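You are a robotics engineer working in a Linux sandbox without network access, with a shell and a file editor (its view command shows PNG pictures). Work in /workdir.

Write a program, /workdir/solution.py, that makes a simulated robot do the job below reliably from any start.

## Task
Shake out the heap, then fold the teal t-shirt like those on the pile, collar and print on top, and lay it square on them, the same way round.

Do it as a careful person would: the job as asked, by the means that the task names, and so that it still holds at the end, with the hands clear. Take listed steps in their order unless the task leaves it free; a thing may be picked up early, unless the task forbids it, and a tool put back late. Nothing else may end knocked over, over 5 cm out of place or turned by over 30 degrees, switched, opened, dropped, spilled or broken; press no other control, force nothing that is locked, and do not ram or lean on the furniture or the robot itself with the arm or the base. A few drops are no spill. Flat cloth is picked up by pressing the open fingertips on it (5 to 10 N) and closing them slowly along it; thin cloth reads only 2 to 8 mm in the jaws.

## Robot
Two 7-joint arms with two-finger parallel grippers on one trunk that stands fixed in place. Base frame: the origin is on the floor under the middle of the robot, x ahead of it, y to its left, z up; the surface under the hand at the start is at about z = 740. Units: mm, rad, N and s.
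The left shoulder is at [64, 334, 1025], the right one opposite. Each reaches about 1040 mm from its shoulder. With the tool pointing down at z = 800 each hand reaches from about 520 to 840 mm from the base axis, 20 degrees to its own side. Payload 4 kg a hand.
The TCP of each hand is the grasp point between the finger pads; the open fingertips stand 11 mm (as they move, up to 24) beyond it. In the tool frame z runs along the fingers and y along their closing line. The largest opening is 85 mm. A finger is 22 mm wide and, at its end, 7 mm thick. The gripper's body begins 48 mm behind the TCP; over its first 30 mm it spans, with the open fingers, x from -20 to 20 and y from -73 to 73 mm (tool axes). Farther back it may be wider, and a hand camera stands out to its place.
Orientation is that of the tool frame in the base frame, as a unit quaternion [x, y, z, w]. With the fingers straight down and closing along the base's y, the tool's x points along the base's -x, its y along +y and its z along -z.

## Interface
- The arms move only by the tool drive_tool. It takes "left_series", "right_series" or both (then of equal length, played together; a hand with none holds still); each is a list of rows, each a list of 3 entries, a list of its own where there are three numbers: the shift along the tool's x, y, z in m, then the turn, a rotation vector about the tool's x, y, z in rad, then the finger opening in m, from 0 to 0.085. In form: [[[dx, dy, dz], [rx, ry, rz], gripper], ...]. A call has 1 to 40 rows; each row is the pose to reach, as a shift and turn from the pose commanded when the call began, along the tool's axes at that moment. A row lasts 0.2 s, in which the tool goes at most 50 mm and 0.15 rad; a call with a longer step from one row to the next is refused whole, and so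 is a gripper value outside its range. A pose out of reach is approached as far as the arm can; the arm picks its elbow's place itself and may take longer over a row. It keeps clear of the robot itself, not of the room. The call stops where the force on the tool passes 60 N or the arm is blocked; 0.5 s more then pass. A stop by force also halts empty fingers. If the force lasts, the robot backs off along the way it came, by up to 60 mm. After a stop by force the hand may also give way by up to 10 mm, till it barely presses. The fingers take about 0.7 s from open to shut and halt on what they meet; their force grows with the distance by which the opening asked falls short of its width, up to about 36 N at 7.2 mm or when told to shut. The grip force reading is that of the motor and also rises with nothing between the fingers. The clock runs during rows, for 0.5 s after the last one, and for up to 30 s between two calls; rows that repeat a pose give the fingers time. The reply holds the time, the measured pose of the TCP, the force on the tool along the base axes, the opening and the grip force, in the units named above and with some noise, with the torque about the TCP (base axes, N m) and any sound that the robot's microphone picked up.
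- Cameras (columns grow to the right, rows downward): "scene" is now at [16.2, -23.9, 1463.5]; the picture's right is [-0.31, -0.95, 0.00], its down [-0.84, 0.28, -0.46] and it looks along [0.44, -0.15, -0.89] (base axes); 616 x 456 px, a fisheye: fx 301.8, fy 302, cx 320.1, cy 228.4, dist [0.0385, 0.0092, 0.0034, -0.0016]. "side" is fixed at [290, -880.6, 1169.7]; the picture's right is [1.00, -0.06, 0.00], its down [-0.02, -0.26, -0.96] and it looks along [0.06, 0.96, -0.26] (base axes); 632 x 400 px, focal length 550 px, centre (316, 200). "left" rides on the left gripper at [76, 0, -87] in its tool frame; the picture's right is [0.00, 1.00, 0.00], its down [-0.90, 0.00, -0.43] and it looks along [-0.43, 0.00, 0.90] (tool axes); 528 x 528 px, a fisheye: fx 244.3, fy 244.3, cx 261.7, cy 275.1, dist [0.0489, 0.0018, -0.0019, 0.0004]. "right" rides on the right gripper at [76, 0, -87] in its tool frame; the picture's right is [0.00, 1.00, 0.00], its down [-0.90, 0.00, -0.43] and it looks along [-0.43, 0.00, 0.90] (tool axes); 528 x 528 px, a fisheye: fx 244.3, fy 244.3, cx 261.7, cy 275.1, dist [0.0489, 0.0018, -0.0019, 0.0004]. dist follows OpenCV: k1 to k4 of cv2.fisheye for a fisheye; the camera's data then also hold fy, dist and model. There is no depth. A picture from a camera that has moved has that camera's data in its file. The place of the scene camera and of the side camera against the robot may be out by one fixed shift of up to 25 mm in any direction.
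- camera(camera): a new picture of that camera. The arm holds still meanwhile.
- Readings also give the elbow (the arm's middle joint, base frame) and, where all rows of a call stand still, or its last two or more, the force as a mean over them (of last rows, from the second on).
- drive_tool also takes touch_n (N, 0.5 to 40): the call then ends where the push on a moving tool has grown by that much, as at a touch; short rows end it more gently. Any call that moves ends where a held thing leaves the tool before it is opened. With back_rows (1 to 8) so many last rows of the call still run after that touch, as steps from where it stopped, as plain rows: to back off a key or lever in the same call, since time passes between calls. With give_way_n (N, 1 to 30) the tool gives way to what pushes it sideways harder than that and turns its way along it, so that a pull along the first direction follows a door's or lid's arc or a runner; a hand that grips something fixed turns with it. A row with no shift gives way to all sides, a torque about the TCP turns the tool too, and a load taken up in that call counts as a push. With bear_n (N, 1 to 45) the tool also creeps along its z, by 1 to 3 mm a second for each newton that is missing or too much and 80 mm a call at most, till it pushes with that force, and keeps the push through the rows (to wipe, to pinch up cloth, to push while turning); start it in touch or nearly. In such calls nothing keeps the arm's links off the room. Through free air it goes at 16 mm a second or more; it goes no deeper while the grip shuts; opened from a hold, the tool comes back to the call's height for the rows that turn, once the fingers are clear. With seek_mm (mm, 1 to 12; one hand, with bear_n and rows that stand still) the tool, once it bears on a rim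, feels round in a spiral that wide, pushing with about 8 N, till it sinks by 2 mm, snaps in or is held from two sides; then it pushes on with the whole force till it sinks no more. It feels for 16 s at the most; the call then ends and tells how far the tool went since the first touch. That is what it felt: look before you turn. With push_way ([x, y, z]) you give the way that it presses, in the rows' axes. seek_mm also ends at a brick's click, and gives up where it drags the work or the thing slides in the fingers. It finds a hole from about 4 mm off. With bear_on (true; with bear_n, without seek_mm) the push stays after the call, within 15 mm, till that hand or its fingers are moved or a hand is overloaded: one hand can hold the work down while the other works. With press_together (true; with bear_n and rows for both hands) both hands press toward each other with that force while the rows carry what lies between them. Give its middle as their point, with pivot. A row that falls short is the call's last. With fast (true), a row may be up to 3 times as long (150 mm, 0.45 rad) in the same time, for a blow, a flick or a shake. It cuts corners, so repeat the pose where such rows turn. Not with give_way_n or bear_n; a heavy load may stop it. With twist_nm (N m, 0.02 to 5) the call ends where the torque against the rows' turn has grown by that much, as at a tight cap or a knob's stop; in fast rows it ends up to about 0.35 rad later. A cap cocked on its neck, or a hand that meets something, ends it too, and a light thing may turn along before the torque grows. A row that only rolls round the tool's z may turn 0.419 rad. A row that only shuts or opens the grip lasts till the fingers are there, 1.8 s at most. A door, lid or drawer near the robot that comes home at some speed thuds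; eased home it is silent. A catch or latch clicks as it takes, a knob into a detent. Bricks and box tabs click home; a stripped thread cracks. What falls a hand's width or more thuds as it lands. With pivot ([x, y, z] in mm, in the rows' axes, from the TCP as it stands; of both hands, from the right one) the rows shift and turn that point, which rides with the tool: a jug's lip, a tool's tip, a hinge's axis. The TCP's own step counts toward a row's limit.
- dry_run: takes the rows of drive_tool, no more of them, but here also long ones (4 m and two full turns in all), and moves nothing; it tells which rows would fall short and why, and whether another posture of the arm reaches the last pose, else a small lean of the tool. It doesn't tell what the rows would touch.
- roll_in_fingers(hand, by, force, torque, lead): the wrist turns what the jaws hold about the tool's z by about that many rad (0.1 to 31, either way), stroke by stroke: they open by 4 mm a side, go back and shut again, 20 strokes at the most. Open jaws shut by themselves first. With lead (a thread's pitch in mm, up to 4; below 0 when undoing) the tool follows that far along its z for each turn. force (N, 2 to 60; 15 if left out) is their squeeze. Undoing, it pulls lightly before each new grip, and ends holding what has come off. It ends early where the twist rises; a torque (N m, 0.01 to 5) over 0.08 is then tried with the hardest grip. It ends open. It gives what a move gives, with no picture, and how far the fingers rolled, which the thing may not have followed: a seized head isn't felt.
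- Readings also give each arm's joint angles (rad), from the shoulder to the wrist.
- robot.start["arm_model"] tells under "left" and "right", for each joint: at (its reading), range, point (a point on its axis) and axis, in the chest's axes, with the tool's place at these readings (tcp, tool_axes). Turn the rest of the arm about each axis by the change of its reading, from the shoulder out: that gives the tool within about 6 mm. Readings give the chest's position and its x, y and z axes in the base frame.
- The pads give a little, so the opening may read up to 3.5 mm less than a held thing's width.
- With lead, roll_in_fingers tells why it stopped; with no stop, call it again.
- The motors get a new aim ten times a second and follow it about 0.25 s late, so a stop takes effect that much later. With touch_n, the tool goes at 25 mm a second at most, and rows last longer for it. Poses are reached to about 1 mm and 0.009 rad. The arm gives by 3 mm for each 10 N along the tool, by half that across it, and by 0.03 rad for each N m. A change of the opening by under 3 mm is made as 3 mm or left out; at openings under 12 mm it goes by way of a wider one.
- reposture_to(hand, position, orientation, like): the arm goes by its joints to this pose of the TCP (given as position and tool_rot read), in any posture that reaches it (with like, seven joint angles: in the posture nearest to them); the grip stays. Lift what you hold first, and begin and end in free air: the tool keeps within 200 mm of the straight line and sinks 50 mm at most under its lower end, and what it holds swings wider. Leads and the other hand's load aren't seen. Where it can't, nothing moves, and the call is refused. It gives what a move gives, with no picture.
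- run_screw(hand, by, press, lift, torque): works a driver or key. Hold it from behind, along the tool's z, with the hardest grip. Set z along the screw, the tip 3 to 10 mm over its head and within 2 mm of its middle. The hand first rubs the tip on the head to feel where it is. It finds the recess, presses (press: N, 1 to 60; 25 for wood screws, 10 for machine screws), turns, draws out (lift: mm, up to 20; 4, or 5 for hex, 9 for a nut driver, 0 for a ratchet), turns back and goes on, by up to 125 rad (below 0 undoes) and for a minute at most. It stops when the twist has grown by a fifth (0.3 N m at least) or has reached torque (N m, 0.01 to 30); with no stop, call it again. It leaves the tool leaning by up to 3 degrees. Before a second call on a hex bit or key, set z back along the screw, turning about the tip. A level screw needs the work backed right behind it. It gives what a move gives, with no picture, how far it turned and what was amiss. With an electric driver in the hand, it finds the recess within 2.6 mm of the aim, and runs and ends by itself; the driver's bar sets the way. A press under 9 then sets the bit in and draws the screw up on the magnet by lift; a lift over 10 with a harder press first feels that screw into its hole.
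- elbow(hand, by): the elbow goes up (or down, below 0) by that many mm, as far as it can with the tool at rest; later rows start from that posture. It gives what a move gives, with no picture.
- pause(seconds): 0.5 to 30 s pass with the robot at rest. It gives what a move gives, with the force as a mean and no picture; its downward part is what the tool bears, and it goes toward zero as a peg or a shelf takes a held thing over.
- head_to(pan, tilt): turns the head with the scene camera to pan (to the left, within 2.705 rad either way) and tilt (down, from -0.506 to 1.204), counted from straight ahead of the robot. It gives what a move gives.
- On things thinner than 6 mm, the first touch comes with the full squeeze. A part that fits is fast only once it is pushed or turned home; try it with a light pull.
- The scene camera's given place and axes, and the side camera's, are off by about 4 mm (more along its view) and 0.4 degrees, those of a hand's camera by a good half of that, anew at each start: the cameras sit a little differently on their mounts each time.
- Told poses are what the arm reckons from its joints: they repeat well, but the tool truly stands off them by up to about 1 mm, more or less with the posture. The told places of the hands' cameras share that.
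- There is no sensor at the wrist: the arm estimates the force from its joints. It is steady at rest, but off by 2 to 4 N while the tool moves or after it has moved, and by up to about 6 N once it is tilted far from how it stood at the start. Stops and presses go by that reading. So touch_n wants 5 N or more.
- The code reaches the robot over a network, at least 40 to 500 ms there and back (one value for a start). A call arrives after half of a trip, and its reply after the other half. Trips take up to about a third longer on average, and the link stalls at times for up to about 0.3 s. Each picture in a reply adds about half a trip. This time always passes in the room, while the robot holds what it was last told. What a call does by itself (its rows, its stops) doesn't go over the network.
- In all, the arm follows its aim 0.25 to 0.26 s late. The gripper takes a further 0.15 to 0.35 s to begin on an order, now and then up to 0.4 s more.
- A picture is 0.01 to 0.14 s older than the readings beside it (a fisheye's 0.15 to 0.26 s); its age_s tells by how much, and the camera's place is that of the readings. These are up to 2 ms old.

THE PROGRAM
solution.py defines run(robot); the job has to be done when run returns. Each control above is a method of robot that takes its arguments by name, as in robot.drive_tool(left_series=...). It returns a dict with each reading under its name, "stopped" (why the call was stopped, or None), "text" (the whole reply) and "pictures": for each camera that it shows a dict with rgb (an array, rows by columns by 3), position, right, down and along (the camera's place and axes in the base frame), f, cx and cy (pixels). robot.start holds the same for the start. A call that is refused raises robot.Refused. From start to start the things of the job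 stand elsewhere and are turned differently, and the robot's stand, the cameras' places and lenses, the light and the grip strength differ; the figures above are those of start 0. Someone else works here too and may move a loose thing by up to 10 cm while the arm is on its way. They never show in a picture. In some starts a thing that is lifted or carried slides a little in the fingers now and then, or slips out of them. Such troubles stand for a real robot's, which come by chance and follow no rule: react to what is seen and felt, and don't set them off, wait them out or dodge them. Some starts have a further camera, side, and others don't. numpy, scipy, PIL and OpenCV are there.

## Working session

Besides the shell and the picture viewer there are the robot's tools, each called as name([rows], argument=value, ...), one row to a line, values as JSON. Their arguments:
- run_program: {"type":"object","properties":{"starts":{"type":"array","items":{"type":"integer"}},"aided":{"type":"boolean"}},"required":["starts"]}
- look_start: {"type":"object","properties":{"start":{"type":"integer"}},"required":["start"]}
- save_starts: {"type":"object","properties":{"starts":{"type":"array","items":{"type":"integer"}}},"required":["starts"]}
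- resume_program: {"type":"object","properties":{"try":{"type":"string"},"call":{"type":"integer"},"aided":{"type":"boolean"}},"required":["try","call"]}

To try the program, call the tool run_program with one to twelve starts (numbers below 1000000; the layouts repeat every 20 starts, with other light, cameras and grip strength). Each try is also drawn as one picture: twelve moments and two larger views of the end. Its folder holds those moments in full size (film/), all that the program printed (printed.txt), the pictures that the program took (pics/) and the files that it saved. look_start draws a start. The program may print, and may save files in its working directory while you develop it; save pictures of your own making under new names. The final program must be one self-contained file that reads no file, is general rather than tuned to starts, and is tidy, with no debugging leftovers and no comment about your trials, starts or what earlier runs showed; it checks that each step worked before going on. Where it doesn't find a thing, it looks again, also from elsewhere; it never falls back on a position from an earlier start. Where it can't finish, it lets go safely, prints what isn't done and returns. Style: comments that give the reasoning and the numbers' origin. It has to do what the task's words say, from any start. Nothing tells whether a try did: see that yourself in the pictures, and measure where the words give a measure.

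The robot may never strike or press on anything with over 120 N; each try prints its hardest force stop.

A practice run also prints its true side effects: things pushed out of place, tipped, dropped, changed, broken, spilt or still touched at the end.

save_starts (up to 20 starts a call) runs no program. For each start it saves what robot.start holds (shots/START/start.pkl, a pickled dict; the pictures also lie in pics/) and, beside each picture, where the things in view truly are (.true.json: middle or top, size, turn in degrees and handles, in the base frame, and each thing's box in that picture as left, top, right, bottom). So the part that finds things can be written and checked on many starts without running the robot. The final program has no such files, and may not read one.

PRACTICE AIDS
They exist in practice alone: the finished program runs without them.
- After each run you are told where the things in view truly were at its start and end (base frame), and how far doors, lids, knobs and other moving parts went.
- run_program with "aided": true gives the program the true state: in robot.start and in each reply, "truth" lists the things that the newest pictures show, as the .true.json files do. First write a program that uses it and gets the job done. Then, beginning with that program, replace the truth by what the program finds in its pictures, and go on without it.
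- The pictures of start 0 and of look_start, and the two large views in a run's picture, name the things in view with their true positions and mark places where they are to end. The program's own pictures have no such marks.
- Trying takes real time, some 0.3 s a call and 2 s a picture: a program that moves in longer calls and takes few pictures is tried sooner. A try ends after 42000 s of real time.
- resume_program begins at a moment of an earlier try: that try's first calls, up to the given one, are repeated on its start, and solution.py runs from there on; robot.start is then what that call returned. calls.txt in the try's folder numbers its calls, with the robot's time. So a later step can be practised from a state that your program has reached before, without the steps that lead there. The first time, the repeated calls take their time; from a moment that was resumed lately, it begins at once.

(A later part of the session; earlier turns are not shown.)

```bash
cd /workdir/dev2; cat job.py
```

```text
# --------------------------------------------------------------------- job
PARKED = {'left': [430, 420, 1060], 'right': [430, -620, 1060]}   # out of the other's way
UPPER, LOWER = (80, 200), (520, 620)             # ranges of t where the sides are measured
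STRIP = 2 * HALF_FOLDED - 4                      # both sides folded; the shoulders ease out later


class Lay:
    """The shirt as it lies, measured in its own frame."""

    def __init__(self, chart, frame):
        self.frame = frame
        self.print = print_on(chart, frame)
        self.t, self.s = np.meshgrid(np.arange(-60, 780, CELL), np.arange(-420, 421, CELL), indexing='ij')
        self.cloth = largest(read(chart, frame.at(self.t, self.s)) > 0)

    def edge(self, side, t0, t1, share=50):
        """How far out the cloth reaches on that side between t0 and t1: at
        least (share 0), as a rule (50) or at most (100)."""
        rows = (self.t[:, 0] >= t0) & (self.t[:, 0] <= t1)
        return np.percentile(np.where(self.cloth, side * self.s, -999)[rows].max(1), share) + 1

    def end(self, s, way=1):
        """The t of the hem (way 1) or of the shoulder (way -1) around s."""
        columns = abs(self.s[0] - s) <= 12
        return way * (np.median(np.where(self.cloth, way * self.t, -999)[:, columns].max(0)) + 1)


class Job(Arms):
    def __init__(self, robot):
        super().__init__(robot)
        self.pile = None
        self.neck = None                         # its frame, side and height, while known
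        self.stage = 'shaking out'

    # -- looking
    def view(self, place):
        """A picture from the right hand's camera, held 450 over that place."""
        self.move(right=self.at('right', [place[0] - 76, place[1], 1090], camera=0, grip=85), step=90, hold=1)
        self.unwind('right')
        return self.look('right')

    def find_pile(self):
        """Searches for the pile, then measures it from straight above, where
        its outline is that at about 20 below its top."""
        points, normals = rim(outline(HALF_FOLDED, HALF_FOLDED, FOLDED_LENGTH))
        places = [(480, -480), (480, -800), (760, -480), (480, -120)]
        if self.pile is not None:
            places.insert(0, self.pile.at(FOLDED_LENGTH / 2, 0))
        for place in places:
            with suppress(Trouble):
                for _ in range(3):
                    chart = plan([self.view(place)], PILE_TOP - 20)
                    pile, score = fit(chart, points, normals, search_pile(chart))
                    middle = pile.at(FOLDED_LENGTH / 2, 0)
                    if score > 0.5 and np.linalg.norm(middle - place) < 40:
                        self.pile = pile
                        return
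                    place = middle
        raise Trouble('the pile was not found')

    def find_shirt(self):
        """The loose shirt's patch on the table."""
        for place in (450, -150), (750, -150), (750, -550), (450, -850):
            pictures = [self.view(place)]
            with suppress(Trouble):
                pictures.append(self.view(GRID[cloth_in(plan(pictures, pile=self.pile))].mean(0)))
                return cloth_in(plan(pictures, TABLE + 10, self.pile))
        raise Trouble('the shirt was not found on the table')

    def measure(self, guess, left=None, right=None):
        """The shirt as it lies, and whether its collar and shoulders are there."""
        y = guess.origin[1]
        (lx, ly), (rx, ry) = (self.pose[hand][:2] for hand in HANDS)
        self.move(step=90,
                  left=[self.at('left', [np.clip(lx, 380, 680), max(ly, y + 150), 950]),
                        self.at('left', PARKED['left'], 0)],
                  right=[self.at('right', [np.clip(rx, 380, 680), min(ry, y - 100), 950]),
                         self.at('right', [370, y, 1090], camera=0, grip=85)])
        chart = plan([self.view((x, y)) for x in (446, 760)], pile=self.pile)
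        points, normals = rim(outline(left, right))
        frame, _ = fit(chart, points, normals, guess)
        # The sleeves and sides lie as they please; the collar tells the middle.
        collar = (points[:, 0] < 50) & (abs(points[:, 1]) < 125)
        frame, score = fit(chart, points[collar], normals[collar], frame, ((6, 30, 0), (3, 6, 0), (2, 2, 0)))
        lay, flat = Lay(chart, frame), score > 0.4
        self.neck = (frame, -1 if lay.print else 1, TABLE) if flat else None
        return lay, flat

    def lane(self):
        """The y midway between the table's left edge and the pile."""
        edge = self.pile.at([0, FOLDED_LENGTH], HALF_FOLDED)[:, 1].max()
        return np.clip((TABLE_LEFT + edge) / 2, -130, -72)

    # -- shaking out
    def take_end(self):
        """The right hand pinches the shirt's loose end."""
        t, s = self.pile.local(GRID)
        # On the table, within reach, and with room for the open jaws.
        usable = ((GRID[..., 0] > TABLE_FRONT + 25) & (GRID[..., 1] < TABLE_LEFT - 10)
                  & (np.linalg.norm(GRID - SHOULDERS['right'][:2], axis=2) < 900)
                  & ((t < -55) | (abs(s) > HALF_FOLDED + 35)))
        for _ in range(4):
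            cloth = self.find_shirt()
            if not (cloth & usable).any():
                raise Trouble('the shirt lies out of reach')
            tip = loose_end(cloth, usable)
            spot, outward = corner_of(cloth, tip, 18)
            self.move(right=self.over('right', [*spot, 930], heading(outward) + 90, 85), step=90, hold=1)
            # It may have been moved meanwhile: is the tip still the tip?
            chart = plan([self.look('right')], TABLE + 10, self.pile) * usable
            on, beyond = read(chart, np.array([spot, tip + 25 * outward]))
            if on > 0 >= beyond:
                self.move(right=self.over('right', [*spot, 800], heading(outward) + 90))
                return self.pinch('right')
        raise Trouble('the shirt does not stay in place')

    def take_neck(self, frame, side, surface):
        """The right hand pinches the neck point on that side."""
        spot = frame.at(30, side * 85)
        self.move(step=90, right=[self.over('right', [*spot, z], frame.angle + 90) for z in (950, surface + 60)])
        self.pinch('right', surface=surface)

    def lowest(self, axis):
        """The camera's place and a point on its ray to 25 above the lowest tip
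        of the hanging shirt, which is sought in the upright plane of the axis."""
        picture = self.look('left')
        sideways = towards(heading(axis - picture['position'][:2]) + 90)
        z, s = np.meshgrid(np.arange(930, 1450, CELL), np.arange(-250, 250, CELL), indexing='ij')
        points = np.dstack([axis + s[..., None] * sideways, z])
        cloth = largest(sample(tealness(picture), project(picture, points)) > 0)
        row = cloth.any(1).argmax()
        if cloth[:-20].sum() < 500:
            raise Trouble('no tip hangs down from the right hand')
        labels, _ = ndimage.label(cloth[:row + 13])
        return picture['position'], points[row + 12, labels[-1] == labels[row].max()].mean(0)

    def take_lowest(self):
        """The lowest point of a hanging shirt is a corner, and if it hangs by a
        corner, the one opposite. The left hand takes it from the side, and the
        two hands stretch the shirt out level. Returns how far apart they are."""
        # Both arms reach this upright axis. At 1780 the shirt's diagonal of 790
        # ends at the height of the left shoulder, where that hand can be level.
        axis = np.array([600.0, -200.0])
        eye = np.r_[axis, 1070]

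        def beside(spot, back, azimuth=-80):
            # Level, with the camera underneath, clear of the cloth.
            return np.array([*(spot[:2] - back * towards(azimuth)), spot[2], azimuth, 0, -180, 85])

        height = self.pose['right'][Z]
        self.move(right=[self.shifted('right', [0, 0, 140])]
                  + [self.at('right', [*axis, z], roll=0) for z in (height + 410, 1450, 1780)],
                  left=[self.at('left', [480, 280, 1060], roll=-100, grip=85),
                        [560, 245, 1040, -90, 75, -180, 85], [600, 130, 1045, -90, 35, -180, 85],
                        beside(eye, 217, -95)], step=70)
        self.shake('right')
        rays = []
        for azimuth, hold in ((-100, 5), (-65, 1)):      # the first waits out the swing
            self.move(left=beside(eye, 137, azimuth), hold=hold)
            rays.append(self.lowest(axis))
        (a, p), (b, q) = rays
        i, j = np.linalg.lstsq(np.c_[p - a, b - q], b - a, rcond=None)[0]
        tip = (a + i * (p - a) + b + j * (q - b)) / 2
        # Hung by the hem it ends in the broad line of the shoulder, where the
        # views may mistake one bulge for another. Jaws that go through the axis
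        # a little higher up are sure to meet cloth.
        tries = [(tip, 67, -26)] if np.linalg.norm(tip[:2] - axis) < 130 else []
        for spot, start, end in tries + [(np.r_[axis, max(p[2], q[2]) + 30], 150, -60)]:
            self.move(left=[beside(spot, start), beside(spot, end)])
            self.move(left=self.shifted('left', grip=0), hold=2)
            if self.holds('left'):
                break
            self.move(left=beside(spot, 150))
        self.check_hold(*HANDS)
        span = np.linalg.norm(self.pose['right'][:3] - spot) - 12
        self.move(left=[self.at('left', [580, 50, spot[2] + 90], -180, azimuth=-80, slope=45),
                        self.at('left', [520, 220, 1330], -90)],
                  right=[self.at('right', [560, -340, 1560], -45),
                         self.at('right', [520, 280 - span, 1330], -90)], step=70)
        self.check_hold(*HANDS)
        return span

    def trail(self, span):
        """Stretched along its diagonal and drawn away from the robot, the shirt
        trails a third corner on the table. Returns the hand that has the hem,
        which is the one nearer to that corner, and how far the corner trails."""
        ys = (250, 250 - span)
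        self.sweep(ys, [(520, 1330)] * 3, step=45)
        self.sweep(ys, [(380, 1300), (400, 1200), (800, 930)])
        self.check_hold(*HANDS)
        # The head camera's place may be out by 25, so keep well off the pile.
        chart = plan([self.look('scene')]) * (self.pile.local(GRID)[1] > HALF_FOLDED + 50)
        x, y = extreme(cloth_in(chart), [-1, 0])
        return 'left' if y > np.mean(ys) else 'right', 800 - x

    def put_down(self, hand, then):
        """One hand puts its corner down, and goes to that place with open jaws."""
        self.move(step=70, **{hand: self.at(hand, self.pose[hand][:3] - [0, 90 * SIDE[hand], 120])})
        self.move(hold=2, **{hand: self.shifted(hand, grip=50)})
        self.move(step=90, hold=1, **{hand: [self.shifted(hand, [0, 0, 140]), self.at(hand, then, camera=0, grip=85)]})

    def take_trailing(self, hand, hem_hand):
        """One hand takes the trailing corner instead of its own."""
        self.put_down(hand, [500, 0 if hem_hand == 'left' else -170, 1000])
        cloth = cloth_in(plan([self.look(hand)], pile=self.pile))
        spot, outward = corner_of(cloth, extreme(cloth, [-1, 0.25 * SIDE[hem_hand]]))
        self.move(step=70, **{hand: self.over(hand, [*spot, 790], heading(outward) + 90)})
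        self.pinch(hand)

    def take_sleeves(self):
        """Gets a sleeve into each hand, and returns the hand that came last.
        Held by a sleeve and the hem corner opposite, the shirt trails the other
        sleeve, by 240 to 380. Held by anything else it trails some other corner
        a shorter way, and is hung up anew by that one.

        Which side each hand has decides which face ends on top. So a shirt whose
        collar has been seen is taken by the neck point that brings the print up."""
        neck, self.neck = self.neck, None
        if neck:
            self.take_neck(*neck)
        else:
            self.take_end()
        for by_neck in (neck, None, None):
            hem_hand, trailing = self.trail(self.take_lowest())
            if trailing > 210 and not by_neck:
                self.take_trailing(hem_hand, hem_hand)
                return hem_hand
            self.put_down('left', PARKED['left'])
            self.take_trailing('right', hem_hand)
        raise Trouble('no sleeve comes free')

    def lay_by_sleeves(self, last):
        """Hung by both sleeves and laid away from the robot, the shirt shows
        its hem corners. The rolls are those that leave the sleeves untwisted."""
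        y = self.lane()
        rolls = {'left': 90 * SIDE[last], 'right': -90}
        self.move(step=70, **{hand: [self.shifted(hand, [0, 0, 120 if hand == last else 70]),
                                     self.at(hand, [520, y + 300 * SIDE[hand], 1420], rolls[hand])]
                              for hand in HANDS})
        ys = (y + 325, y - 325)                      # the sleeve tips are 710 apart, less the grips
        self.sweep(ys, [(520, 1420)] * 4, step=45)
        ys = self.eased(ys)
        self.sweep(ys, [(520, 1420)], step=45)
        self.shake(*HANDS)
        # The hem meets the table at its front edge, and the rest is drawn off it.
        self.sweep(ys, [(300, 1360), (250, 1280), (280, 1190), (560, 890), (800, 800), (815, 765)])
        self.release({hand: [0, 20 * SIDE[hand]] for hand in HANDS}, 40)

    def take_hem(self):
        """Each hand pinches the near corner on its side."""
        y = self.lane()
        self.move(step=90, hold=1, **{hand: self.at(hand, [360, y + 220 * SIDE[hand], 1020], camera=0, grip=85)
                                      for hand in HANDS})
        for hand in HANDS:
            self.unwind(hand)
        cloth = cloth_in(plan([self.look(hand) for hand in HANDS], pile=self.pile))
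        spots = {hand: corner_of(cloth, extreme(cloth, [-1, 0.8 * SIDE[hand]]), 25)[0] for hand in HANDS}
        hem = spots['left'] - spots['right']
        if not 380 < np.linalg.norm(hem) < 480:      # 476, less the grips
            raise Trouble('the hem does not lie open')
        self.move(step=90, **{hand: [self.at(hand, [*spots[hand], z], camera=heading(-SIDE[hand] * hem),
                                             grip=PINCH, slope=90) for z in (850, 790)] for hand in HANDS})
        self.pinch(*HANDS)
        self.neck = None

    def lay_by_hem(self):
        """Hung by the hem, the collar falls open. It is set down at the back of
        the table, and the hem comes down towards the robot at 45 degrees, which
        unrolls the shirt without dragging it. Returns where it should lie."""
        y = self.lane()
        ys = (y + 221, y - 221)
        self.move(step=70, **{hand: [self.shifted(hand, [0, 0, 120]),
                                     self.at(hand, [450, end - 5 * SIDE[hand], 1200], 70 * SIDE[hand]),
                                     self.at(hand, [520, end, 1540], 70 * SIDE[hand])]
                              for hand, end in zip(HANDS, ys)})
        self.shake(*HANDS)
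        ys = self.eased(ys)
        self.sweep(ys, [(750, 1500), (900, 1470), (955, 1425)], step=55)
        self.check_hold(*HANDS)
        self.sweep(ys, [(945, 1385), (770, 1210), (600, 1040), (450, 900), (330, 795), (275, 756)], step=55)
        self.release({hand: [-15, 0] for hand in HANDS})
        return Frame([275 + LENGTH - 30, y], 0)

    def shake_out(self):
        """From any state to the shirt flat and face up."""
        self.lay_by_sleeves(self.take_sleeves())
        for _ in range(2):
            self.take_hem()
            lay, flat = self.measure(self.lay_by_hem())
            if flat and not lay.print:
                raise Trouble('the shirt lies face down')
            widths = [lay.edge(1, t, t + 60) + lay.edge(-1, t, t + 60) for t in (330, 450, 570)]
            if flat and min(widths) > 2 * HALF_BODY - 35 and lay.end(0) > LENGTH - 60:
                return lay
        raise Trouble('the shirt does not lie flat')

    # -- folding
    def tuck(self, lay, side, at_shoulder, at_hem, slide):
        """Folds one side under. The hands pinch the ends of the fold line and
        lift it up and inwards, so that the side hangs free. They go back the
        same way, which lays it under the body, and on by slide, which draws the
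        body smooth. Returns where the shirt should lie."""
        far, near = HANDS[::side]                    # so the arms don't cross
        frame = lay.frame
        shoulder = lay.end(side * min(at_shoulder, lay.edge(side, *UPPER) - 15), -1)
        hem = lay.end(side * min(at_hem, lay.edge(side, *LOWER) - 15))
        spots = {far: frame.at(shoulder + 22, side * at_shoulder), near: frame.at(hem - 22, side * at_hem)}
        line = unit(spots[far] - spots[near])
        outward = side * np.array([-line[1], line[0]])
        closing = heading(outward)
        hover = self.over(far, [*spots[far], 785], closing)
        hover[SLOPE] = min(hover[SLOPE], 50)         # one slope that reaches all of the way
        # The near wrist passes close by the far arm, so that one goes first and
        # turns its elbow up, out of the way.
        waiting = self.over(near, [400, spots[near][1] - 200 * side, 950], closing)
        self.move(step=90, **{far: [self.at(far, [640, spots[far][1] + 120 * side, 980], 0, grip=PINCH),
                                    hover + [-20, 0, 65, 0, 0, 0, 0]], near: [waiting, waiting]})
        self.call(self.robot.elbow, hand=far, by=100)
        self.move(step=90, hold=1, **{far: [self.pose[far], hover],
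                                      near: [self.over(near, [*spots[near], z], closing) for z in (850, 785)]})
        self.pinch(*HANDS)
        taut = {far: 11 * line, near: -11 * line}    # 3 % of stretch keeps the line from sagging
        ridge = PINCH / 2 - 3                        # cloth used up in each flank of the pinch
        lift = 190                                   # the sleeve, 225 long, still trails
        ways = {hand: [] for hand in HANDS}
        for height, inward, late in ((15, 15, 0), (lift, lift, 0), (lift, lift, 0),
                                     (lift / 2, lift / 2, 0.3), (35, 25, 0.7), (16, 0, 1)):
            for hand in HANDS:
                spot = spots[hand] + taut[hand] + outward * (slide * late - ridge - inward)
                pose = np.r_[spot, TABLE + height, self.pose[hand][3:]]
                if hand == far and height > 15:
                    # Rolled over about the line, this hand swings the sleeve under.
                    roll = Rotation.from_rotvec(np.r_[line, 0] * np.radians(-side * (45 - 5 * late)))
                    pose = with_axes(pose, roll * axes(pose))
                if hand == far:
                    pose[Z] = max(pose[Z], resting(np.r_[pose[:GRIP], 30], TABLE + 3)[Z])
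                ways[hand].append(pose)
        self.move(step=40, **{hand: way[:3] for hand, way in ways.items()})
        self.move(step=35, **{hand: way[3:] for hand, way in ways.items()})
        self.release({hand: outward * 14 for hand in HANDS})
        return Frame(frame.origin + outward * slide, frame.angle)

    def fold_side(self, lay, side, at_shoulder, at_hem):
        """Tucks a side under, again if it stays too wide or a sleeve shows."""
        half = STRIP / 2
        for _ in range(2):
            # The left side goes out to the table's edge, to make room beside the pile.
            slide = max(8, TABLE_LEFT - 25 - lay.frame.at(LENGTH, at_hem)[1]) if side == 1 else 28
            guess = self.tuck(lay, side, at_shoulder, at_hem, slide)
            lay, flat = self.measure(guess, half, None if side == 1 else half)
            if not (flat and lay.print) or lay.edge(side, 80, 620, 5) < min(at_shoulder, at_hem) - 25:
                break
            if lay.edge(side, 60, 640, 98) < max(at_shoulder, at_hem) + 24:
                return lay
        raise Trouble('a side did not fold straight')

    def fold_sides(self, lay):
        """The first side is made narrower, as the second tuck and the lift both
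        draw some of it out again. The second side makes up the strip's width, as
        far as that leaves the collar in the middle."""
        half = STRIP / 2
        lay = self.fold_side(lay, 1, half - 11, half - 6)
        lines = [np.clip(STRIP - 1 - lay.edge(1, *where), half - 3, half + 17) for where in (UPPER, LOWER)]
        return self.fold_side(lay, -1, *lines)

    def stack(self, lay):
        """Lifted across its middle, the strip folds in half by its own weight.
        Its two ends are set down at the pile's collar, and the crease is brought
        down towards the robot, so the collar's half comes to lie on top."""
        self.find_pile()
        frame, pile = lay.frame, self.pile
        bite = 60                                    # opening that gathers all four layers
        crease = FOLDED_LENGTH + 18                  # the bend itself uses up the rest
        hang = crease - (bite / 2 - 4)
        left, right = (lay.edge(side, crease - 40, crease + 40) for side in (1, -1))
        middle = (left - right) / 2
        # A hanging flap swings till its weight is under the grip: too near the
        # edge the shoulder widens, too far in the chest pleats. The hands grip
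        # a little over half a flap in, and turn inwards as they lift. The left
        # one leans by 60 to reach the pile, so its jaws bite 10 farther out.
        half = {'left': (left + right) / 2 - 65, 'right': (left + right) / 2 - 55}
        taken, held = {'left': 50, 'right': 9}, {'left': 60, 'right': -9}
        # Carried like this the collar lands about 6 to the left; the aim allows for it.
        goal = Frame(pile.at(0, -3), pile.angle - 1)

        def carry(*stations, step=35, hold=0):
            """Each station is the frame of the crease's middle, its height and the leans."""
            stations = np.array([[*f.origin, z, f.angle, *leans.values()] for f, z, leans in stations])
            ways = {hand: [self.pose[hand]] for hand in HANDS}
            for a, b in zip(stations, stations[1:]):
                count = 2 + int(np.linalg.norm(b[:3] - a[:3]) / (step - 3))
                for x, y, z, angle, *leans in np.linspace(a, b, count)[1:]:
                    here = Frame([x, y], angle)
                    tips = {hand: np.r_[here.at(0, SIDE[hand] * (half[hand] + 4)), z] for hand in HANDS}
                    # Where the left arm is too short, both hands stay back together.
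                    arm = tips['left'] - SHOULDERS['left']
                    short = np.r_[unit(arm[:2]), 0] * max(0, np.linalg.norm(arm) - FULL_REACH)
                    for hand, lean in zip(HANDS, leans):
                        tip = tips[hand] - short
                        ways[hand].append(across(ways[hand][-1], tip, here, *tilt_near(hand, tip, here, lean)))
            self.move(step=step, hold=hold, **{hand: way[1:] for hand, way in ways.items()})

        def on_table(t, z, leans=held):
            return Frame(frame.at(t, middle), frame.angle), TABLE + z, leans

        def on_pile(t, z):
            return Frame(goal.at(t, 0), goal.angle), PILE_TOP + z, held

        def above(hand, z):
            tip = [*frame.at(crease, middle + SIDE[hand] * half[hand]), z]
            return across(self.at(hand, tip, camera=frame.angle - 90, grip=bite), tip, frame, taken[hand], 0)

        self.move(step=90, **{hand: [above(hand, 900), above(hand, 795)] for hand in HANDS})
        self.pinch(*HANDS)
        self.neck = None
        # Rising towards the collar peels the sleeves off the table without a drag.
        lifted, hovering = on_table(crease - 200, 390), on_pile(-8, hang + 35)
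        carry(on_table(crease, 0, taken), lifted, step=40, hold=2)
        self.check_hold(*HANDS)
        carry(lifted, on_table(crease - 60, 450), on_pile(60, hang + 55), hovering, hold=6)
        self.check_hold(*HANDS)
        carry(hovering, on_pile(-10, hang), on_pile(hang / 2 - 5, hang / 2),
              on_pile(hang - 35, 45), on_pile(hang - 2, 18))
        self.release({hand: -pile.up * 14 for hand in HANDS}, 36)
        self.neck = (pile, -1, PILE_TOP + 2)
        self.move(step=90, left=[self.at('left', [380, -250, 950]), self.at('left', PARKED['left'], 0)],
                  right=[self.shifted('right', [0, 0, 120]),
                         self.at('right', [*pile.at(FOLDED_LENGTH / 2 + 76, 0), 1090], camera=0, grip=85)])

    def inspect(self, strip):
        """Measures the result from above against the task's 25 and 15. Inside
        the pile's outline teal lies on teal, so there the print tells where the
        shirt is, and a print narrower than before tells of a pleat."""
        lay = Lay(plan([self.view(self.pile.at(FOLDED_LENGTH / 2, 0))], PILE_TOP + 14), self.pile)
        left, right = (lay.edge(side, 0, FOLDED_LENGTH, 98) for side in (1, -1))
        if max(left - HALF_FOLDED, right - HALF_FOLDED, left + right - 2 * HALF_FOLDED,
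               lay.end(0) - FOLDED_LENGTH) > 25:
            raise Trouble('the folded shirt juts out over the pile')
        if max(left - lay.edge(1, 40, 340), right - lay.edge(-1, 40, 340)) > 15:
            raise Trouble('a part of the folded shirt sticks out')
        if lay.print is None:
            raise Trouble('the print is not on top')
        top, middle, width = lay.print
        if abs(middle) > 25 or abs(top - PRINT_TOP) > 25 or width < 0.92 * strip.print[2]:
            raise Trouble('the folded shirt is askew or pleated')

    # -- the whole job
    def park(self, hand):
        """Opens a hand, takes it up and aside, and sets its arm straight."""
        self.move(hold=3, **{hand: self.shifted(hand, grip=50)})
        x, y, z = self.pose[hand][:3]
        clear = [np.clip(x, 380, 680), y + 60 * SIDE[hand], np.clip(z, 950, 1500)]
        with suppress(Trouble):                      # a wound-up arm may fall short
            self.move(step=90, **{hand: [self.shifted(hand, [0, 0, 40 * (z < 950)]), self.at(hand, clear, grip=85)]})
        self.reposture(hand, self.at(hand, PARKED[hand], 0))

    def let_go(self):
        """Parks both hands. If they have the shirt, one of them first lowers it
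        into the lane and draws its end out on to the bare table."""
        for hand in sorted(HANDS, key=self.holds):
            other = HANDS[hand == 'left']
            if self.holds(hand) and not self.holds(other):
                x, y, z = self.pose[hand][:3]
                lane, self.neck = self.lane(), None
                self.move(step=70, **{hand: [self.at(hand, tip, 0) for tip in (
                    [np.clip(x, 400, 650), y, np.clip(z, 1200, 1600)], [560, lane, 1600], [640, lane, 1450],
                    [680, lane, 1000], [540, lane, 830], [400, lane, 765])]})
                self.release({hand: [-15, 0]})
            self.park(hand)

    def begin(self):
        """Elbows up and wrists straight, the posture that all poses here assume;
        the head looks along the lane."""
        self.reposture('left', self.at('left', [480, 280, 1060], -100, grip=85))
        self.reposture('right', self.at('right', [404, -480, 1090], camera=0, grip=85))
        self.call(self.robot.head_to, pan=-0.05, tilt=0.68)
        self.find_pile()

    def attempt(self):
        if self.pile is None:
            self.begin()
        else:
            self.let_go()
        self.stage = 'shaking out'
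        lay = self.shake_out()
        self.stage = 'folding'
        strip = self.fold_sides(lay)
        self.stage = 'laying on the pile'
        self.stack(strip)
        self.inspect(strip)
```

```bash
cd /workdir/dev2; cat motion.py; cat main.py; cat hook.py
```

```text
# ------------------------------------------------------------------ motion
# A pose is [x, y, z, azimuth, slope, roll, opening]: the middle of the shut
# fingertips, where the fingers point (slope 90 is straight down), and the roll
# about them (at 0 the jaws close level, with the camera on top). Blending these
# follows the arms' own joints, so long moves stay within reach.
X, Y, Z, AZIMUTH, SLOPE, ROLL, GRIP = range(7)
HANDS = ('left', 'right')
SIDE = {'left': 1, 'right': -1}
SHOULDERS = {hand: np.array([60, 330 * SIDE[hand], 1025.0]) for hand in HANDS}
UPPER_ARM, FOREARM, HAND = 421.0, 314.0, 333.0   # from robot.start['arm_model']
FULL_REACH = UPPER_ARM + FOREARM + HAND - 12     # with the elbow just short of straight
TIP = 23.0                                       # shut fingertips beyond the TCP
PINCH = 40.0                                     # opening that gathers a firm ridge


def axes(pose):
    return Rotation.from_euler('ZYZ', pose[AZIMUTH:GRIP] + [0, 90, 180], degrees=True)


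def pointing(pose):
    return axes(pose).apply([0, 0, 1])


def with_axes(pose, rotation):
    """The pose given another orientation, in the angles nearest to its own."""
    z = rotation.apply([0, 0, 1])
    slope = np.degrees(np.arcsin(np.clip(-z[2], -1, 1)))
    swing = wrap(heading(z) - pose[AZIMUTH]) if slope < 89.9 else 0
    if abs(swing) > 90:
        swing, slope = wrap(swing + 180), 180 - slope
    new = pose + [0, 0, 0, swing, slope - pose[SLOPE], swing, 0]
    new[ROLL] += heading((axes(new).inv() * rotation).apply([1, 0, 0]))
    return new


def slope_near(hand, tip, azimuth, wanted=90.0, stretch=708):
    """The slope nearest to the wanted one that the arm can take. The elbow's
    range puts the wrist 243 to 735 from the shoulder, and the wrist bends by
    117 degrees at most; a margin is kept from all three."""
    slopes = wanted + np.arange(-140, 40, 0.25)
    along, down = towards(slopes) * HAND
    d = tip - SHOULDERS[hand]
    out, up = np.linalg.norm(d[:2] - along[:, None] * towards(azimuth), axis=1), d[2] + down
    span = np.hypot(out, up)
    inner = np.arccos(np.clip((span ** 2 + FOREARM ** 2 - UPPER_ARM ** 2) / (2 * span * FOREARM), -1, 1))
    bend = np.degrees(np.arctan2(up, out) - inner) + slopes
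    excess = np.maximum.reduce([span - stretch, 262 - span, bend - 104, 0 * span])
    return slopes[np.lexsort((abs(slopes - wanted), excess))[0]]


def blend(hand, start, goal, count):
    """Even steps from start to goal, each with a slope that is within reach."""
    poses = np.linspace(start, goal, count + 1)
    poses[:, GRIP] = goal[GRIP]
    poses[:, SLOPE] = [slope_near(hand, pose[:3], pose[AZIMUTH], pose[SLOPE], 728) for pose in poses]
    poses[:, SLOPE] += np.linspace(start[SLOPE] - poses[0, SLOPE], 0, count + 1)
    return poses


def tilt(frame, lean, pitch):
    """Turns a hand that points down: first sideways, to the shirt's right, then
    forward, towards its collar."""
    return Rotation.from_euler('ZYX', np.c_[frame.angle + 0 * lean, -pitch, -lean], degrees=True)


def tilt_near(hand, tip, frame, lean):
    """The lean and pitch that reach the tip. Pitch only rolls a held crease
    about itself, while lean skews the cloth, so lean is the last to change."""
    leans, pitches = (a.ravel() for a in np.meshgrid(lean + np.arange(-30, 31.0), np.arange(0, 86.0)))
    wrist = tip - tilt(frame, leans, pitches).apply([0, 0, -HAND])
    span = np.linalg.norm(wrist - SHOULDERS[hand], axis=1)
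    strain = np.interp(span, [700, 725, 825], [0, 40, 4000])
    best = (strain + 5 * abs(leans - lean) + pitches).argmin()
    return leans[best], pitches[best]


def across(before, tip, frame, lean, pitch):
    """The next pose after that one, with the jaws closing along the shirt."""
    upright = axes(np.array([0, 0, 0, -90, 90, 0, 0]))
    return with_axes(np.r_[tip, before[3:]], tilt(frame, lean, pitch)[0] * upright)


def resting(pose, surface):
    """The pose lowered till the lower fingertip is at that height. The tips
    draw back as they open (23.7 to 10.6 beyond the TCP) and are 22 by 8."""
    x, y, z = axes(pose).as_matrix()[2]
    beyond = np.interp(pose[GRIP], [0, 25, 40, 60, 85], [23.7, 23.4, 21.7, 18.4, 10.6]) - TIP
    low = pose.copy()
    low[Z] = surface - beyond * z + 8 * abs(x) + (pose[GRIP] / 2 + 4) * abs(y)
    return low


class Arms:
    """Moves the hands by poses in the base frame, and keeps track of them."""

    def __init__(self, robot):
        self.robot = robot
        self.reply = robot.start
        self.pose = {}

    def call(self, control, **arguments):
        try:
            self.reply = control(**arguments)
        except self.robot.Refused as refusal:
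            raise Trouble(f'a call was refused: {refusal}') from refusal

    def look(self, camera):
        return self.robot.camera(camera=camera)['pictures'][camera]

    def at(self, hand, tip, roll=None, camera=None, grip=None, slope=None, azimuth=None):
        """A pose for this fingertip place; what isn't given stays or is chosen
        for ease. camera is the heading of the side that the hand's camera is on."""
        tip = np.array(tip, float)
        if azimuth is None:
            azimuth = heading(tip - SHOULDERS[hand])
        if slope is None:
            slope = slope_near(hand, tip, azimuth)
        if camera is not None:
            roll = wrap(azimuth - camera)
        return np.array([*tip, azimuth, slope,
                         self.pose[hand][ROLL] if roll is None else roll,
                         self.pose[hand][GRIP] if grip is None else grip], float)

    def over(self, hand, tip, closing, grip=PINCH):
        """A pose whose jaws close level along that heading. Where it must slope
        for reach it does so across the closing line, so both tips touch; that
        far out it can point only some 30 degrees off the arm's own line."""
        tip = np.array(tip, float)
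        natural = heading(tip - SHOULDERS[hand])
        camera = natural + wrap(2 * (closing + 90 - natural)) / 2
        if slope_near(hand, tip, camera) == 90:
            return self.at(hand, tip, camera=camera, grip=grip, slope=90)
        return self.at(hand, tip, roll=0, grip=grip, azimuth=np.clip(camera, natural - 30, natural + 30))

    def shifted(self, hand, by=(0, 0, 0), grip=None):
        pose = self.pose[hand] + [*by, 0, 0, 0, 0]
        if grip is not None:
            pose[GRIP] = grip
        return pose

    def reposture(self, hand, pose):
        """To that pose by the joints, with the elbow up and the forearm unrolled."""
        swing, roll = np.radians(pose[[AZIMUTH, ROLL]] * SIDE[hand]).tolist()   # the arms are mirrored
        self.call(self.robot.reposture_to, hand=hand, like=[-swing, 0.2, 0, 1.5, 0, 1.4, roll],
                  position=(pose[:3] - TIP * pointing(pose)).tolist(),
                  orientation=axes(pose).as_quat().tolist())
        self.pose[hand] = pose

    def unwind(self, hand):
        """In time, rolls of the hand wind up the upper arm and the forearm, till
        a joint meets its stop. In free air they are set straight again."""
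        joints = self.reply[hand + '_joint angles']
        if max(abs(joints[2]), abs(joints[4])) > 1.2:
            self.reposture(hand, self.pose[hand])

    def move(self, step=45, hold=0, **ways):
        """Takes hands together through a pose or a list of poses each, at step
        mm a row (0.2 s); hold rows at the end stand still."""
        turn = 0.13 if step <= 50 else 0.3            # rad a row, under the limits
        rows = {hand: [self.pose[hand]] for hand in ways}
        for goals in zip(*(np.atleast_2d(way) for way in ways.values())):
            count = 1
            while True:
                blends = {hand: blend(hand, rows[hand][-1], goal, count) for hand, goal in zip(ways, goals)}
                steps = [self.row(p, q) for poses in blends.values() for p, q in zip(poses, poses[1:])]
                worst = max(max(np.linalg.norm(shift) * 1000 / step, np.linalg.norm(spin) / turn)
                            for shift, spin, _ in steps)
                if worst <= 1:
                    break
                if count > 100:
                    raise Trouble('a move leads out of reach')
                count = max(count + 1, int(count * worst))
            for hand in ways:
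                rows[hand].extend(blends[hand][1:])
        self.play({hand: poses[1:] + poses[-1:] * hold for hand, poses in rows.items()}, fast=step > 50)

    def play(self, rows, fast):
        """Sends poses as rows, which count from the pose last commanded. A call
        takes 40, and its turns are kept well under half a circle."""
        while any(rows.values()):
            series = {hand: [] for hand in rows}
            for poses in list(zip(*rows.values()))[:40]:
                entries = [self.row(self.pose[hand], pose) for hand, pose in zip(rows, poses)]
                if max(np.linalg.norm(entry[1]) for entry in entries) > 2.7:
                    break
                for hand, entry in zip(rows, entries):
                    series[hand].append(entry)
            self.call(self.robot.drive_tool, fast=fast,
                      **{hand + '_series': entries for hand, entries in series.items()})
            stopped, astray = self.reply['stopped'], False
            sent = min(map(len, series.values()))
            for hand, poses in rows.items():
                rotation = Rotation.from_quat(self.reply[hand + '_tool_rot'])
                tip = self.reply[hand + '_position'] + rotation.apply([0, 0, TIP])
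                gaps = [np.linalg.norm(tip - pose[:3]) for pose in poses[:sent]]
                if gaps[-1] > 30 and not stopped:
                    stopped = f'the {hand} arm fell short'
                self.pose[hand] = poses[sent - 1]
                # After a stop, or a last row out of reach, the robot counts
                # from where the hand stands.
                if stopped or re.search(rf'{hand} hand out of reach[^(\n]*\b{sent}\b', self.reply['text']):
                    self.pose[hand] = with_axes(np.r_[tip, poses[np.argmin(gaps)][3:]], rotation)
                    astray = True
            if stopped:
                raise Trouble(stopped)
            rows = {hand: poses[sent:] for hand, poses in rows.items()}
            if astray and any(rows.values()):
                return self.move(step=70 if fast else 45, **rows)

    @staticmethod
    def row(start, pose):
        back = axes(start).inv()
        shift = pose[:3] - start[:3] - TIP * (pointing(pose) - pointing(start))
        return [(back.apply(shift) / 1000).tolist(), (back * axes(pose)).as_rotvec().tolist(),
                float(pose[GRIP]) / 1000]

    def holds(self, hand):
        """Cloth reads 2 to 8 in shut jaws; empty ones read 0."""
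        return self.pose[hand][GRIP] == 0 and self.reply[hand + '_opening'] > 1

    def check_hold(self, *hands):
        for hand in hands:
            if not self.holds(hand):
                raise Trouble(f'the {hand} hand is empty')

    def pinch(self, *hands, surface=TABLE):
        """With the tips sent to the surface's height the cloth under them takes
        5 to 10 N, as the arm gives by 3 mm for 10 N. They touch down at 30 mm a
        second. A miss, or a stop, is followed by a slightly deeper try."""
        open_poses = {hand: self.pose[hand] for hand in hands}
        for depth in (0, 1.5):
            missing = [hand for hand in hands if not self.holds(hand)]
            if not missing:
                break
            with suppress(Trouble):
                if depth:
                    self.move(hold=3, **{hand: resting(open_poses[hand], surface + 25) for hand in missing})
                self.move(**{hand: [resting(open_poses[hand], surface - depth + z) for z in (12, 6, 0)]
                             for hand in missing})
                self.move(hold=3, **{hand: resting(self.shifted(hand, grip=0), surface - depth)
                                     for hand in missing})
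        self.check_hold(*hands)

    def shake(self, *hands):
        """Two jerks. They go down and back, which tautens the cloth rather than
        throwing it over the fingers."""
        self.play({hand: [self.shifted(hand, [0, 0, dz]) for dz in (-100, -100, 0, 0) * 2 + (0,)]
                   for hand in hands}, fast=True)
        self.check_hold(*hands)

    def sweep(self, ys, path, step=70):
        """Both hands along the same (x, z) path, each at its own y."""
        self.move(step=step, **{hand: [self.at(hand, [x, y, z]) for x, z in path] for hand, y in zip(HANDS, ys)})

    def eased(self, ys):
        """Where the hands, now at rest at these ys, pull with no more than 3 N.
        Cloth gives by about 8 mm a newton, and creeps out of the jaws from 7 N on."""
        pull = (self.reply['right_ft_force'][1] - self.reply['left_ft_force'][1]) / 2
        give = np.clip(4 * (pull - 3), 0, 50)
        return ys[0] - give, ys[1] + give

    def release(self, away, opening=30):
        """Opens only as far as frees the ridge, and draws off sideways and up."""
        self.move(hold=3, **{hand: self.shifted(hand, grip=opening) for hand in away})
        with suppress(Trouble):                      # empty hands may fall short
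            self.move(**{hand: [self.shifted(hand, [*way, 15]), self.shifted(hand, [*way, 75])]
                         for hand, way in away.items()})


def run(robot):
    job = Job(robot)
    # An attempt takes about four minutes; none is begun after a quarter of an hour.
    for _ in range(10):
        try:
            job.attempt()
            print('The shirt lies folded on the pile.')
            return
        except Trouble as trouble:
            print(f'Trouble in {job.stage}: {trouble}.')
        if job.reply['clock'] > 900:
            break
    if job.pile is not None:
        with suppress(Trouble):
            job.let_go()
    for hand in filter(job.holds, list(job.pose)):
        with suppress(Trouble):
            job.play({hand: [job.shifted(hand, grip=85)] * 4}, fast=False)
    print(f'Not done: the shirt does not lie neatly on the pile; the job ended in {job.stage}.')


# ------------------------------------------------------------ development
import time, pickle, json, sys, traceback
MOCK = False
np.set_printoptions(precision=1, suppress=True, linewidth=200)
class Spy:
    """logs every call"""
    def __init__(s, robot):
        s.r = robot; s.start = robot.start; s.Refused = robot.Refused; s.n = 0; s.t0 = time.time(); s.f = open('log.txt', 'w'); s.truth = None; s.piles = None; s.note(robot.start); s.tag = ''
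    def say(s, *a): print(*a, file=s.f, flush=True)
    def note(s, r):
        T = r.get('truth') or []
        for t in T:
            if t['name'] == 'teal t-shirt': s.truth = t
        p = [t for t in T if t['name'].startswith('folded') and t['centre'][2] > 760]
        if p: s.piles = p[0]
    def __getattr__(s, name):
        def call(**k):
            r = getattr(s.r, name)(**k); s.n += 1; s.note(r)
            st = [f.name for f in traceback.extract_stack()[:-1] if f.name not in ('call', 'play', 'move', 'look', 'run', 'attempt', 'view', 'shake_out', 'fold_sides', 'carry', '<listcomp>', '<dictcomp>', 'sweep', 'snap', 'take_sleeves', 'drive') and 'solution' in f.filename]
            if name == 'camera':
                c = k['camera']; tag = s.tag or st[0]; s.tag = ''
                s.say(f'#{s.n} pic {c} {tag}', *([s.truth['own_corners'], s.truth['neck'], s.truth['top_z']] if s.truth else []))
                if not MOCK: pickle.dump((s.n, c, tag, r['pictures'][c], s.truth, s.piles), open(f'p{s.n:03d}_{c}_{tag}.pkl', 'wb'))
            else:
                rows = len(k.get('left_series') or k.get('right_series') or [])
                s.say(f"#{s.n} [{time.time()-s.t0:.0f}s {r['clock']:.1f}] {name[:5]} {'/'.join(st)} ({rows})", *[f"| {h[0]} {r[h+'_position']} F{r[h+'_ft_force']} o{r[h+'_opening']}" for h in HANDS], 'STOP ' + str(r['stopped']) if r.get('stopped') else '')
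                if name == 'elbow': s.say('   ELBOW', re.findall(r'[^\n]*elbow[^\n]*', r['text']))
                s.say('   q', r['left_joint angles'], r['right_joint angles'])
                if 'short' in r['text'][:400] or 'could not' in r['text'][:400] or 'out of reach' in r['text'] or r.get('stopped'): s.say('   TEXT', re.findall(r'[^\n]*(?:short|reach|stopped|could not)[^\n]*', r['text']))
            return r
        return call
def local_view(pics, f, z, res, T, S):
    t, s = np.meshgrid(np.arange(*T, res), np.arange(S[1], S[0], -res), indexing='ij'); P = np.dstack([f.at(t, s), np.full(t.shape, z)])
    im = np.zeros(t.shape + (3,), np.uint8); best = np.zeros(t.shape)
    for p in pics:
        uv = project(p, P); d = P - p['position']; w = -d[..., 2] / np.linalg.norm(d, axis=2) * (uv[..., 1] - p["cy"] < 38); k = w > best
        im[k] = cv2.remap(p['rgb'], uv[..., 0], uv[..., 1], cv2.INTER_CUBIC)[k]; best[k] = w[k]
    return im, (lambda t, s: (int(round((S[1] - s) / res)), int(round((t - T[0]) / res))))
def dots(im, px, poly, col=(255, 0, 0)):
    for t, s in rim(poly, 8)[0]: cv2.circle(im, px(t, s), 0, col, -1)
    return im
class Dev(Job):
    seen = []; k = 0
    def say(s, *a): s.robot.say(*a)
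    def look(s, c):
        p = super().look(c); s.seen = s.seen[-3:] + [p]; return p
    def snap(s, tag, c='scene'):
        s.robot.tag = tag; return s.robot.camera(camera=c)['pictures'][c]
    def keep(s, tag, im):
        s.k += 1; cv2.imwrite(f'v{s.k:02d}_{tag}.png', np.ascontiguousarray(im[:, :, ::-1]))
    def play(s, rows, fast):
        super().play(rows, fast); s.say('   st', json.dumps({h: v.round(3).tolist() for h, v in s.pose.items()}))
    def find_pile(s):
        super().find_pile(); t = s.robot.piles
        if t: s.say('PILE', s.pile.origin, round(s.pile.angle, 1), 'true centre at', np.array(s.pile.local(np.array(t['centre'], float))), round(wrap(t['yaw'] + 90 - s.pile.angle), 1))
    def measure(s, guess, left=None, right=None):
        L, flat = super().measure(guess, left, right)
        tag = 'A' if left is None else 'B' if right is None else 'C'
        s.say('LAY', tag, L.frame.origin, round(L.frame.angle, 1), flat, 'l', np.array([L.edge(1, t, t + 40) for t in range(60, 660, 112)]), 'r', np.array([L.edge(-1, t, t + 40) for t in range(60, 660, 112)]), 'end', np.array([L.end(v) for v in (100, 0, -100)]), 'print', np.array(L.print))
        if not MOCK:
            S = (-380, 380) if tag == 'A' else (-380, 200) if tag == 'B' else (-200, 200)
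            im, px = local_view(s.seen[-2:], L.frame, 744, 1.5, (-40, 730), S); s.keep(tag, dots(im, px, outline(left, right)))
        return L, flat
    def trail(s, span):
        h = super().trail(span); s.say('SPAN', round(span), h[0], round(h[1])); return h
    def take_neck(s, *a): s.say('NECK', a[1:]); return super().take_neck(*a)
    def eased(s, ys):
        r = super().eased(ys); s.say('EASE', round(ys[0] - r[0])); return r
    rounds = 0; force = 0
    def inspect(s, strip):
        err = None; s.rounds += 1
        try: super().inspect(strip)
        except Trouble as e: err = e
        s.say('VERDICT', err); s.final()
        if s.rounds <= s.force: raise Trouble('forced')
        if err: raise err
    def check_hold(s, *hands):
        name = traceback.extract_stack()[-2].name; super().check_hold(*hands)
        if name in s.SNAP: s.snap(name)
    SNAP = ('stack',)
    def final(s):
        p = s.seen[-1]; s.snap('final')
        if not MOCK:
            im, px = local_view([p], s.pile, 792, 1, (-50, 420), (-200, 200)); s.keep('final', dots(im, px, outline(HALF_FOLDED, HALF_FOLDED, FOLDED_LENGTH)))
        T = s.robot.truth
        if T: s.say('END corners', np.array(s.pile.local(np.array(T['corners'], float))).T.round().tolist(), 'own', np.array(s.pile.local(np.array(T['own_corners'], float))).T.round().tolist(), 'neck', np.array(s.pile.local(np.array(T['neck'], float))), 'top', T['top_z'], T['lies_open'])
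def layout(spy):
    ref = [(406,-610),(416,-560),(414,-598),(421,-587),(435,-561),(406,-501),(408,-532),(395,-496),(432,-518),(430,-562),(420,-571),(439,-627),(419,-476),(420,-507),(441,-590),(403,-558),(428,-560),(412,-510),(410,-636),(420,-560)]
    T = spy.piles['centre']; return int(np.argmin([np.hypot(T[0] - a, T[1] - b) for a, b in ref]))
def drive(j, tries=10, limit=900):
    for k in range(tries):
        try:
            j.attempt(); j.say('DONE', k, j.reply['clock']); print('done at attempt', k + 1); return True
        except Trouble as t:
            j.say('TROUBLE', j.stage, t, j.reply['clock']); print('trouble', j.stage, t); j.snap('trouble')
        if j.reply['clock'] > limit: break
    j.say('GAVE UP'); return False
```

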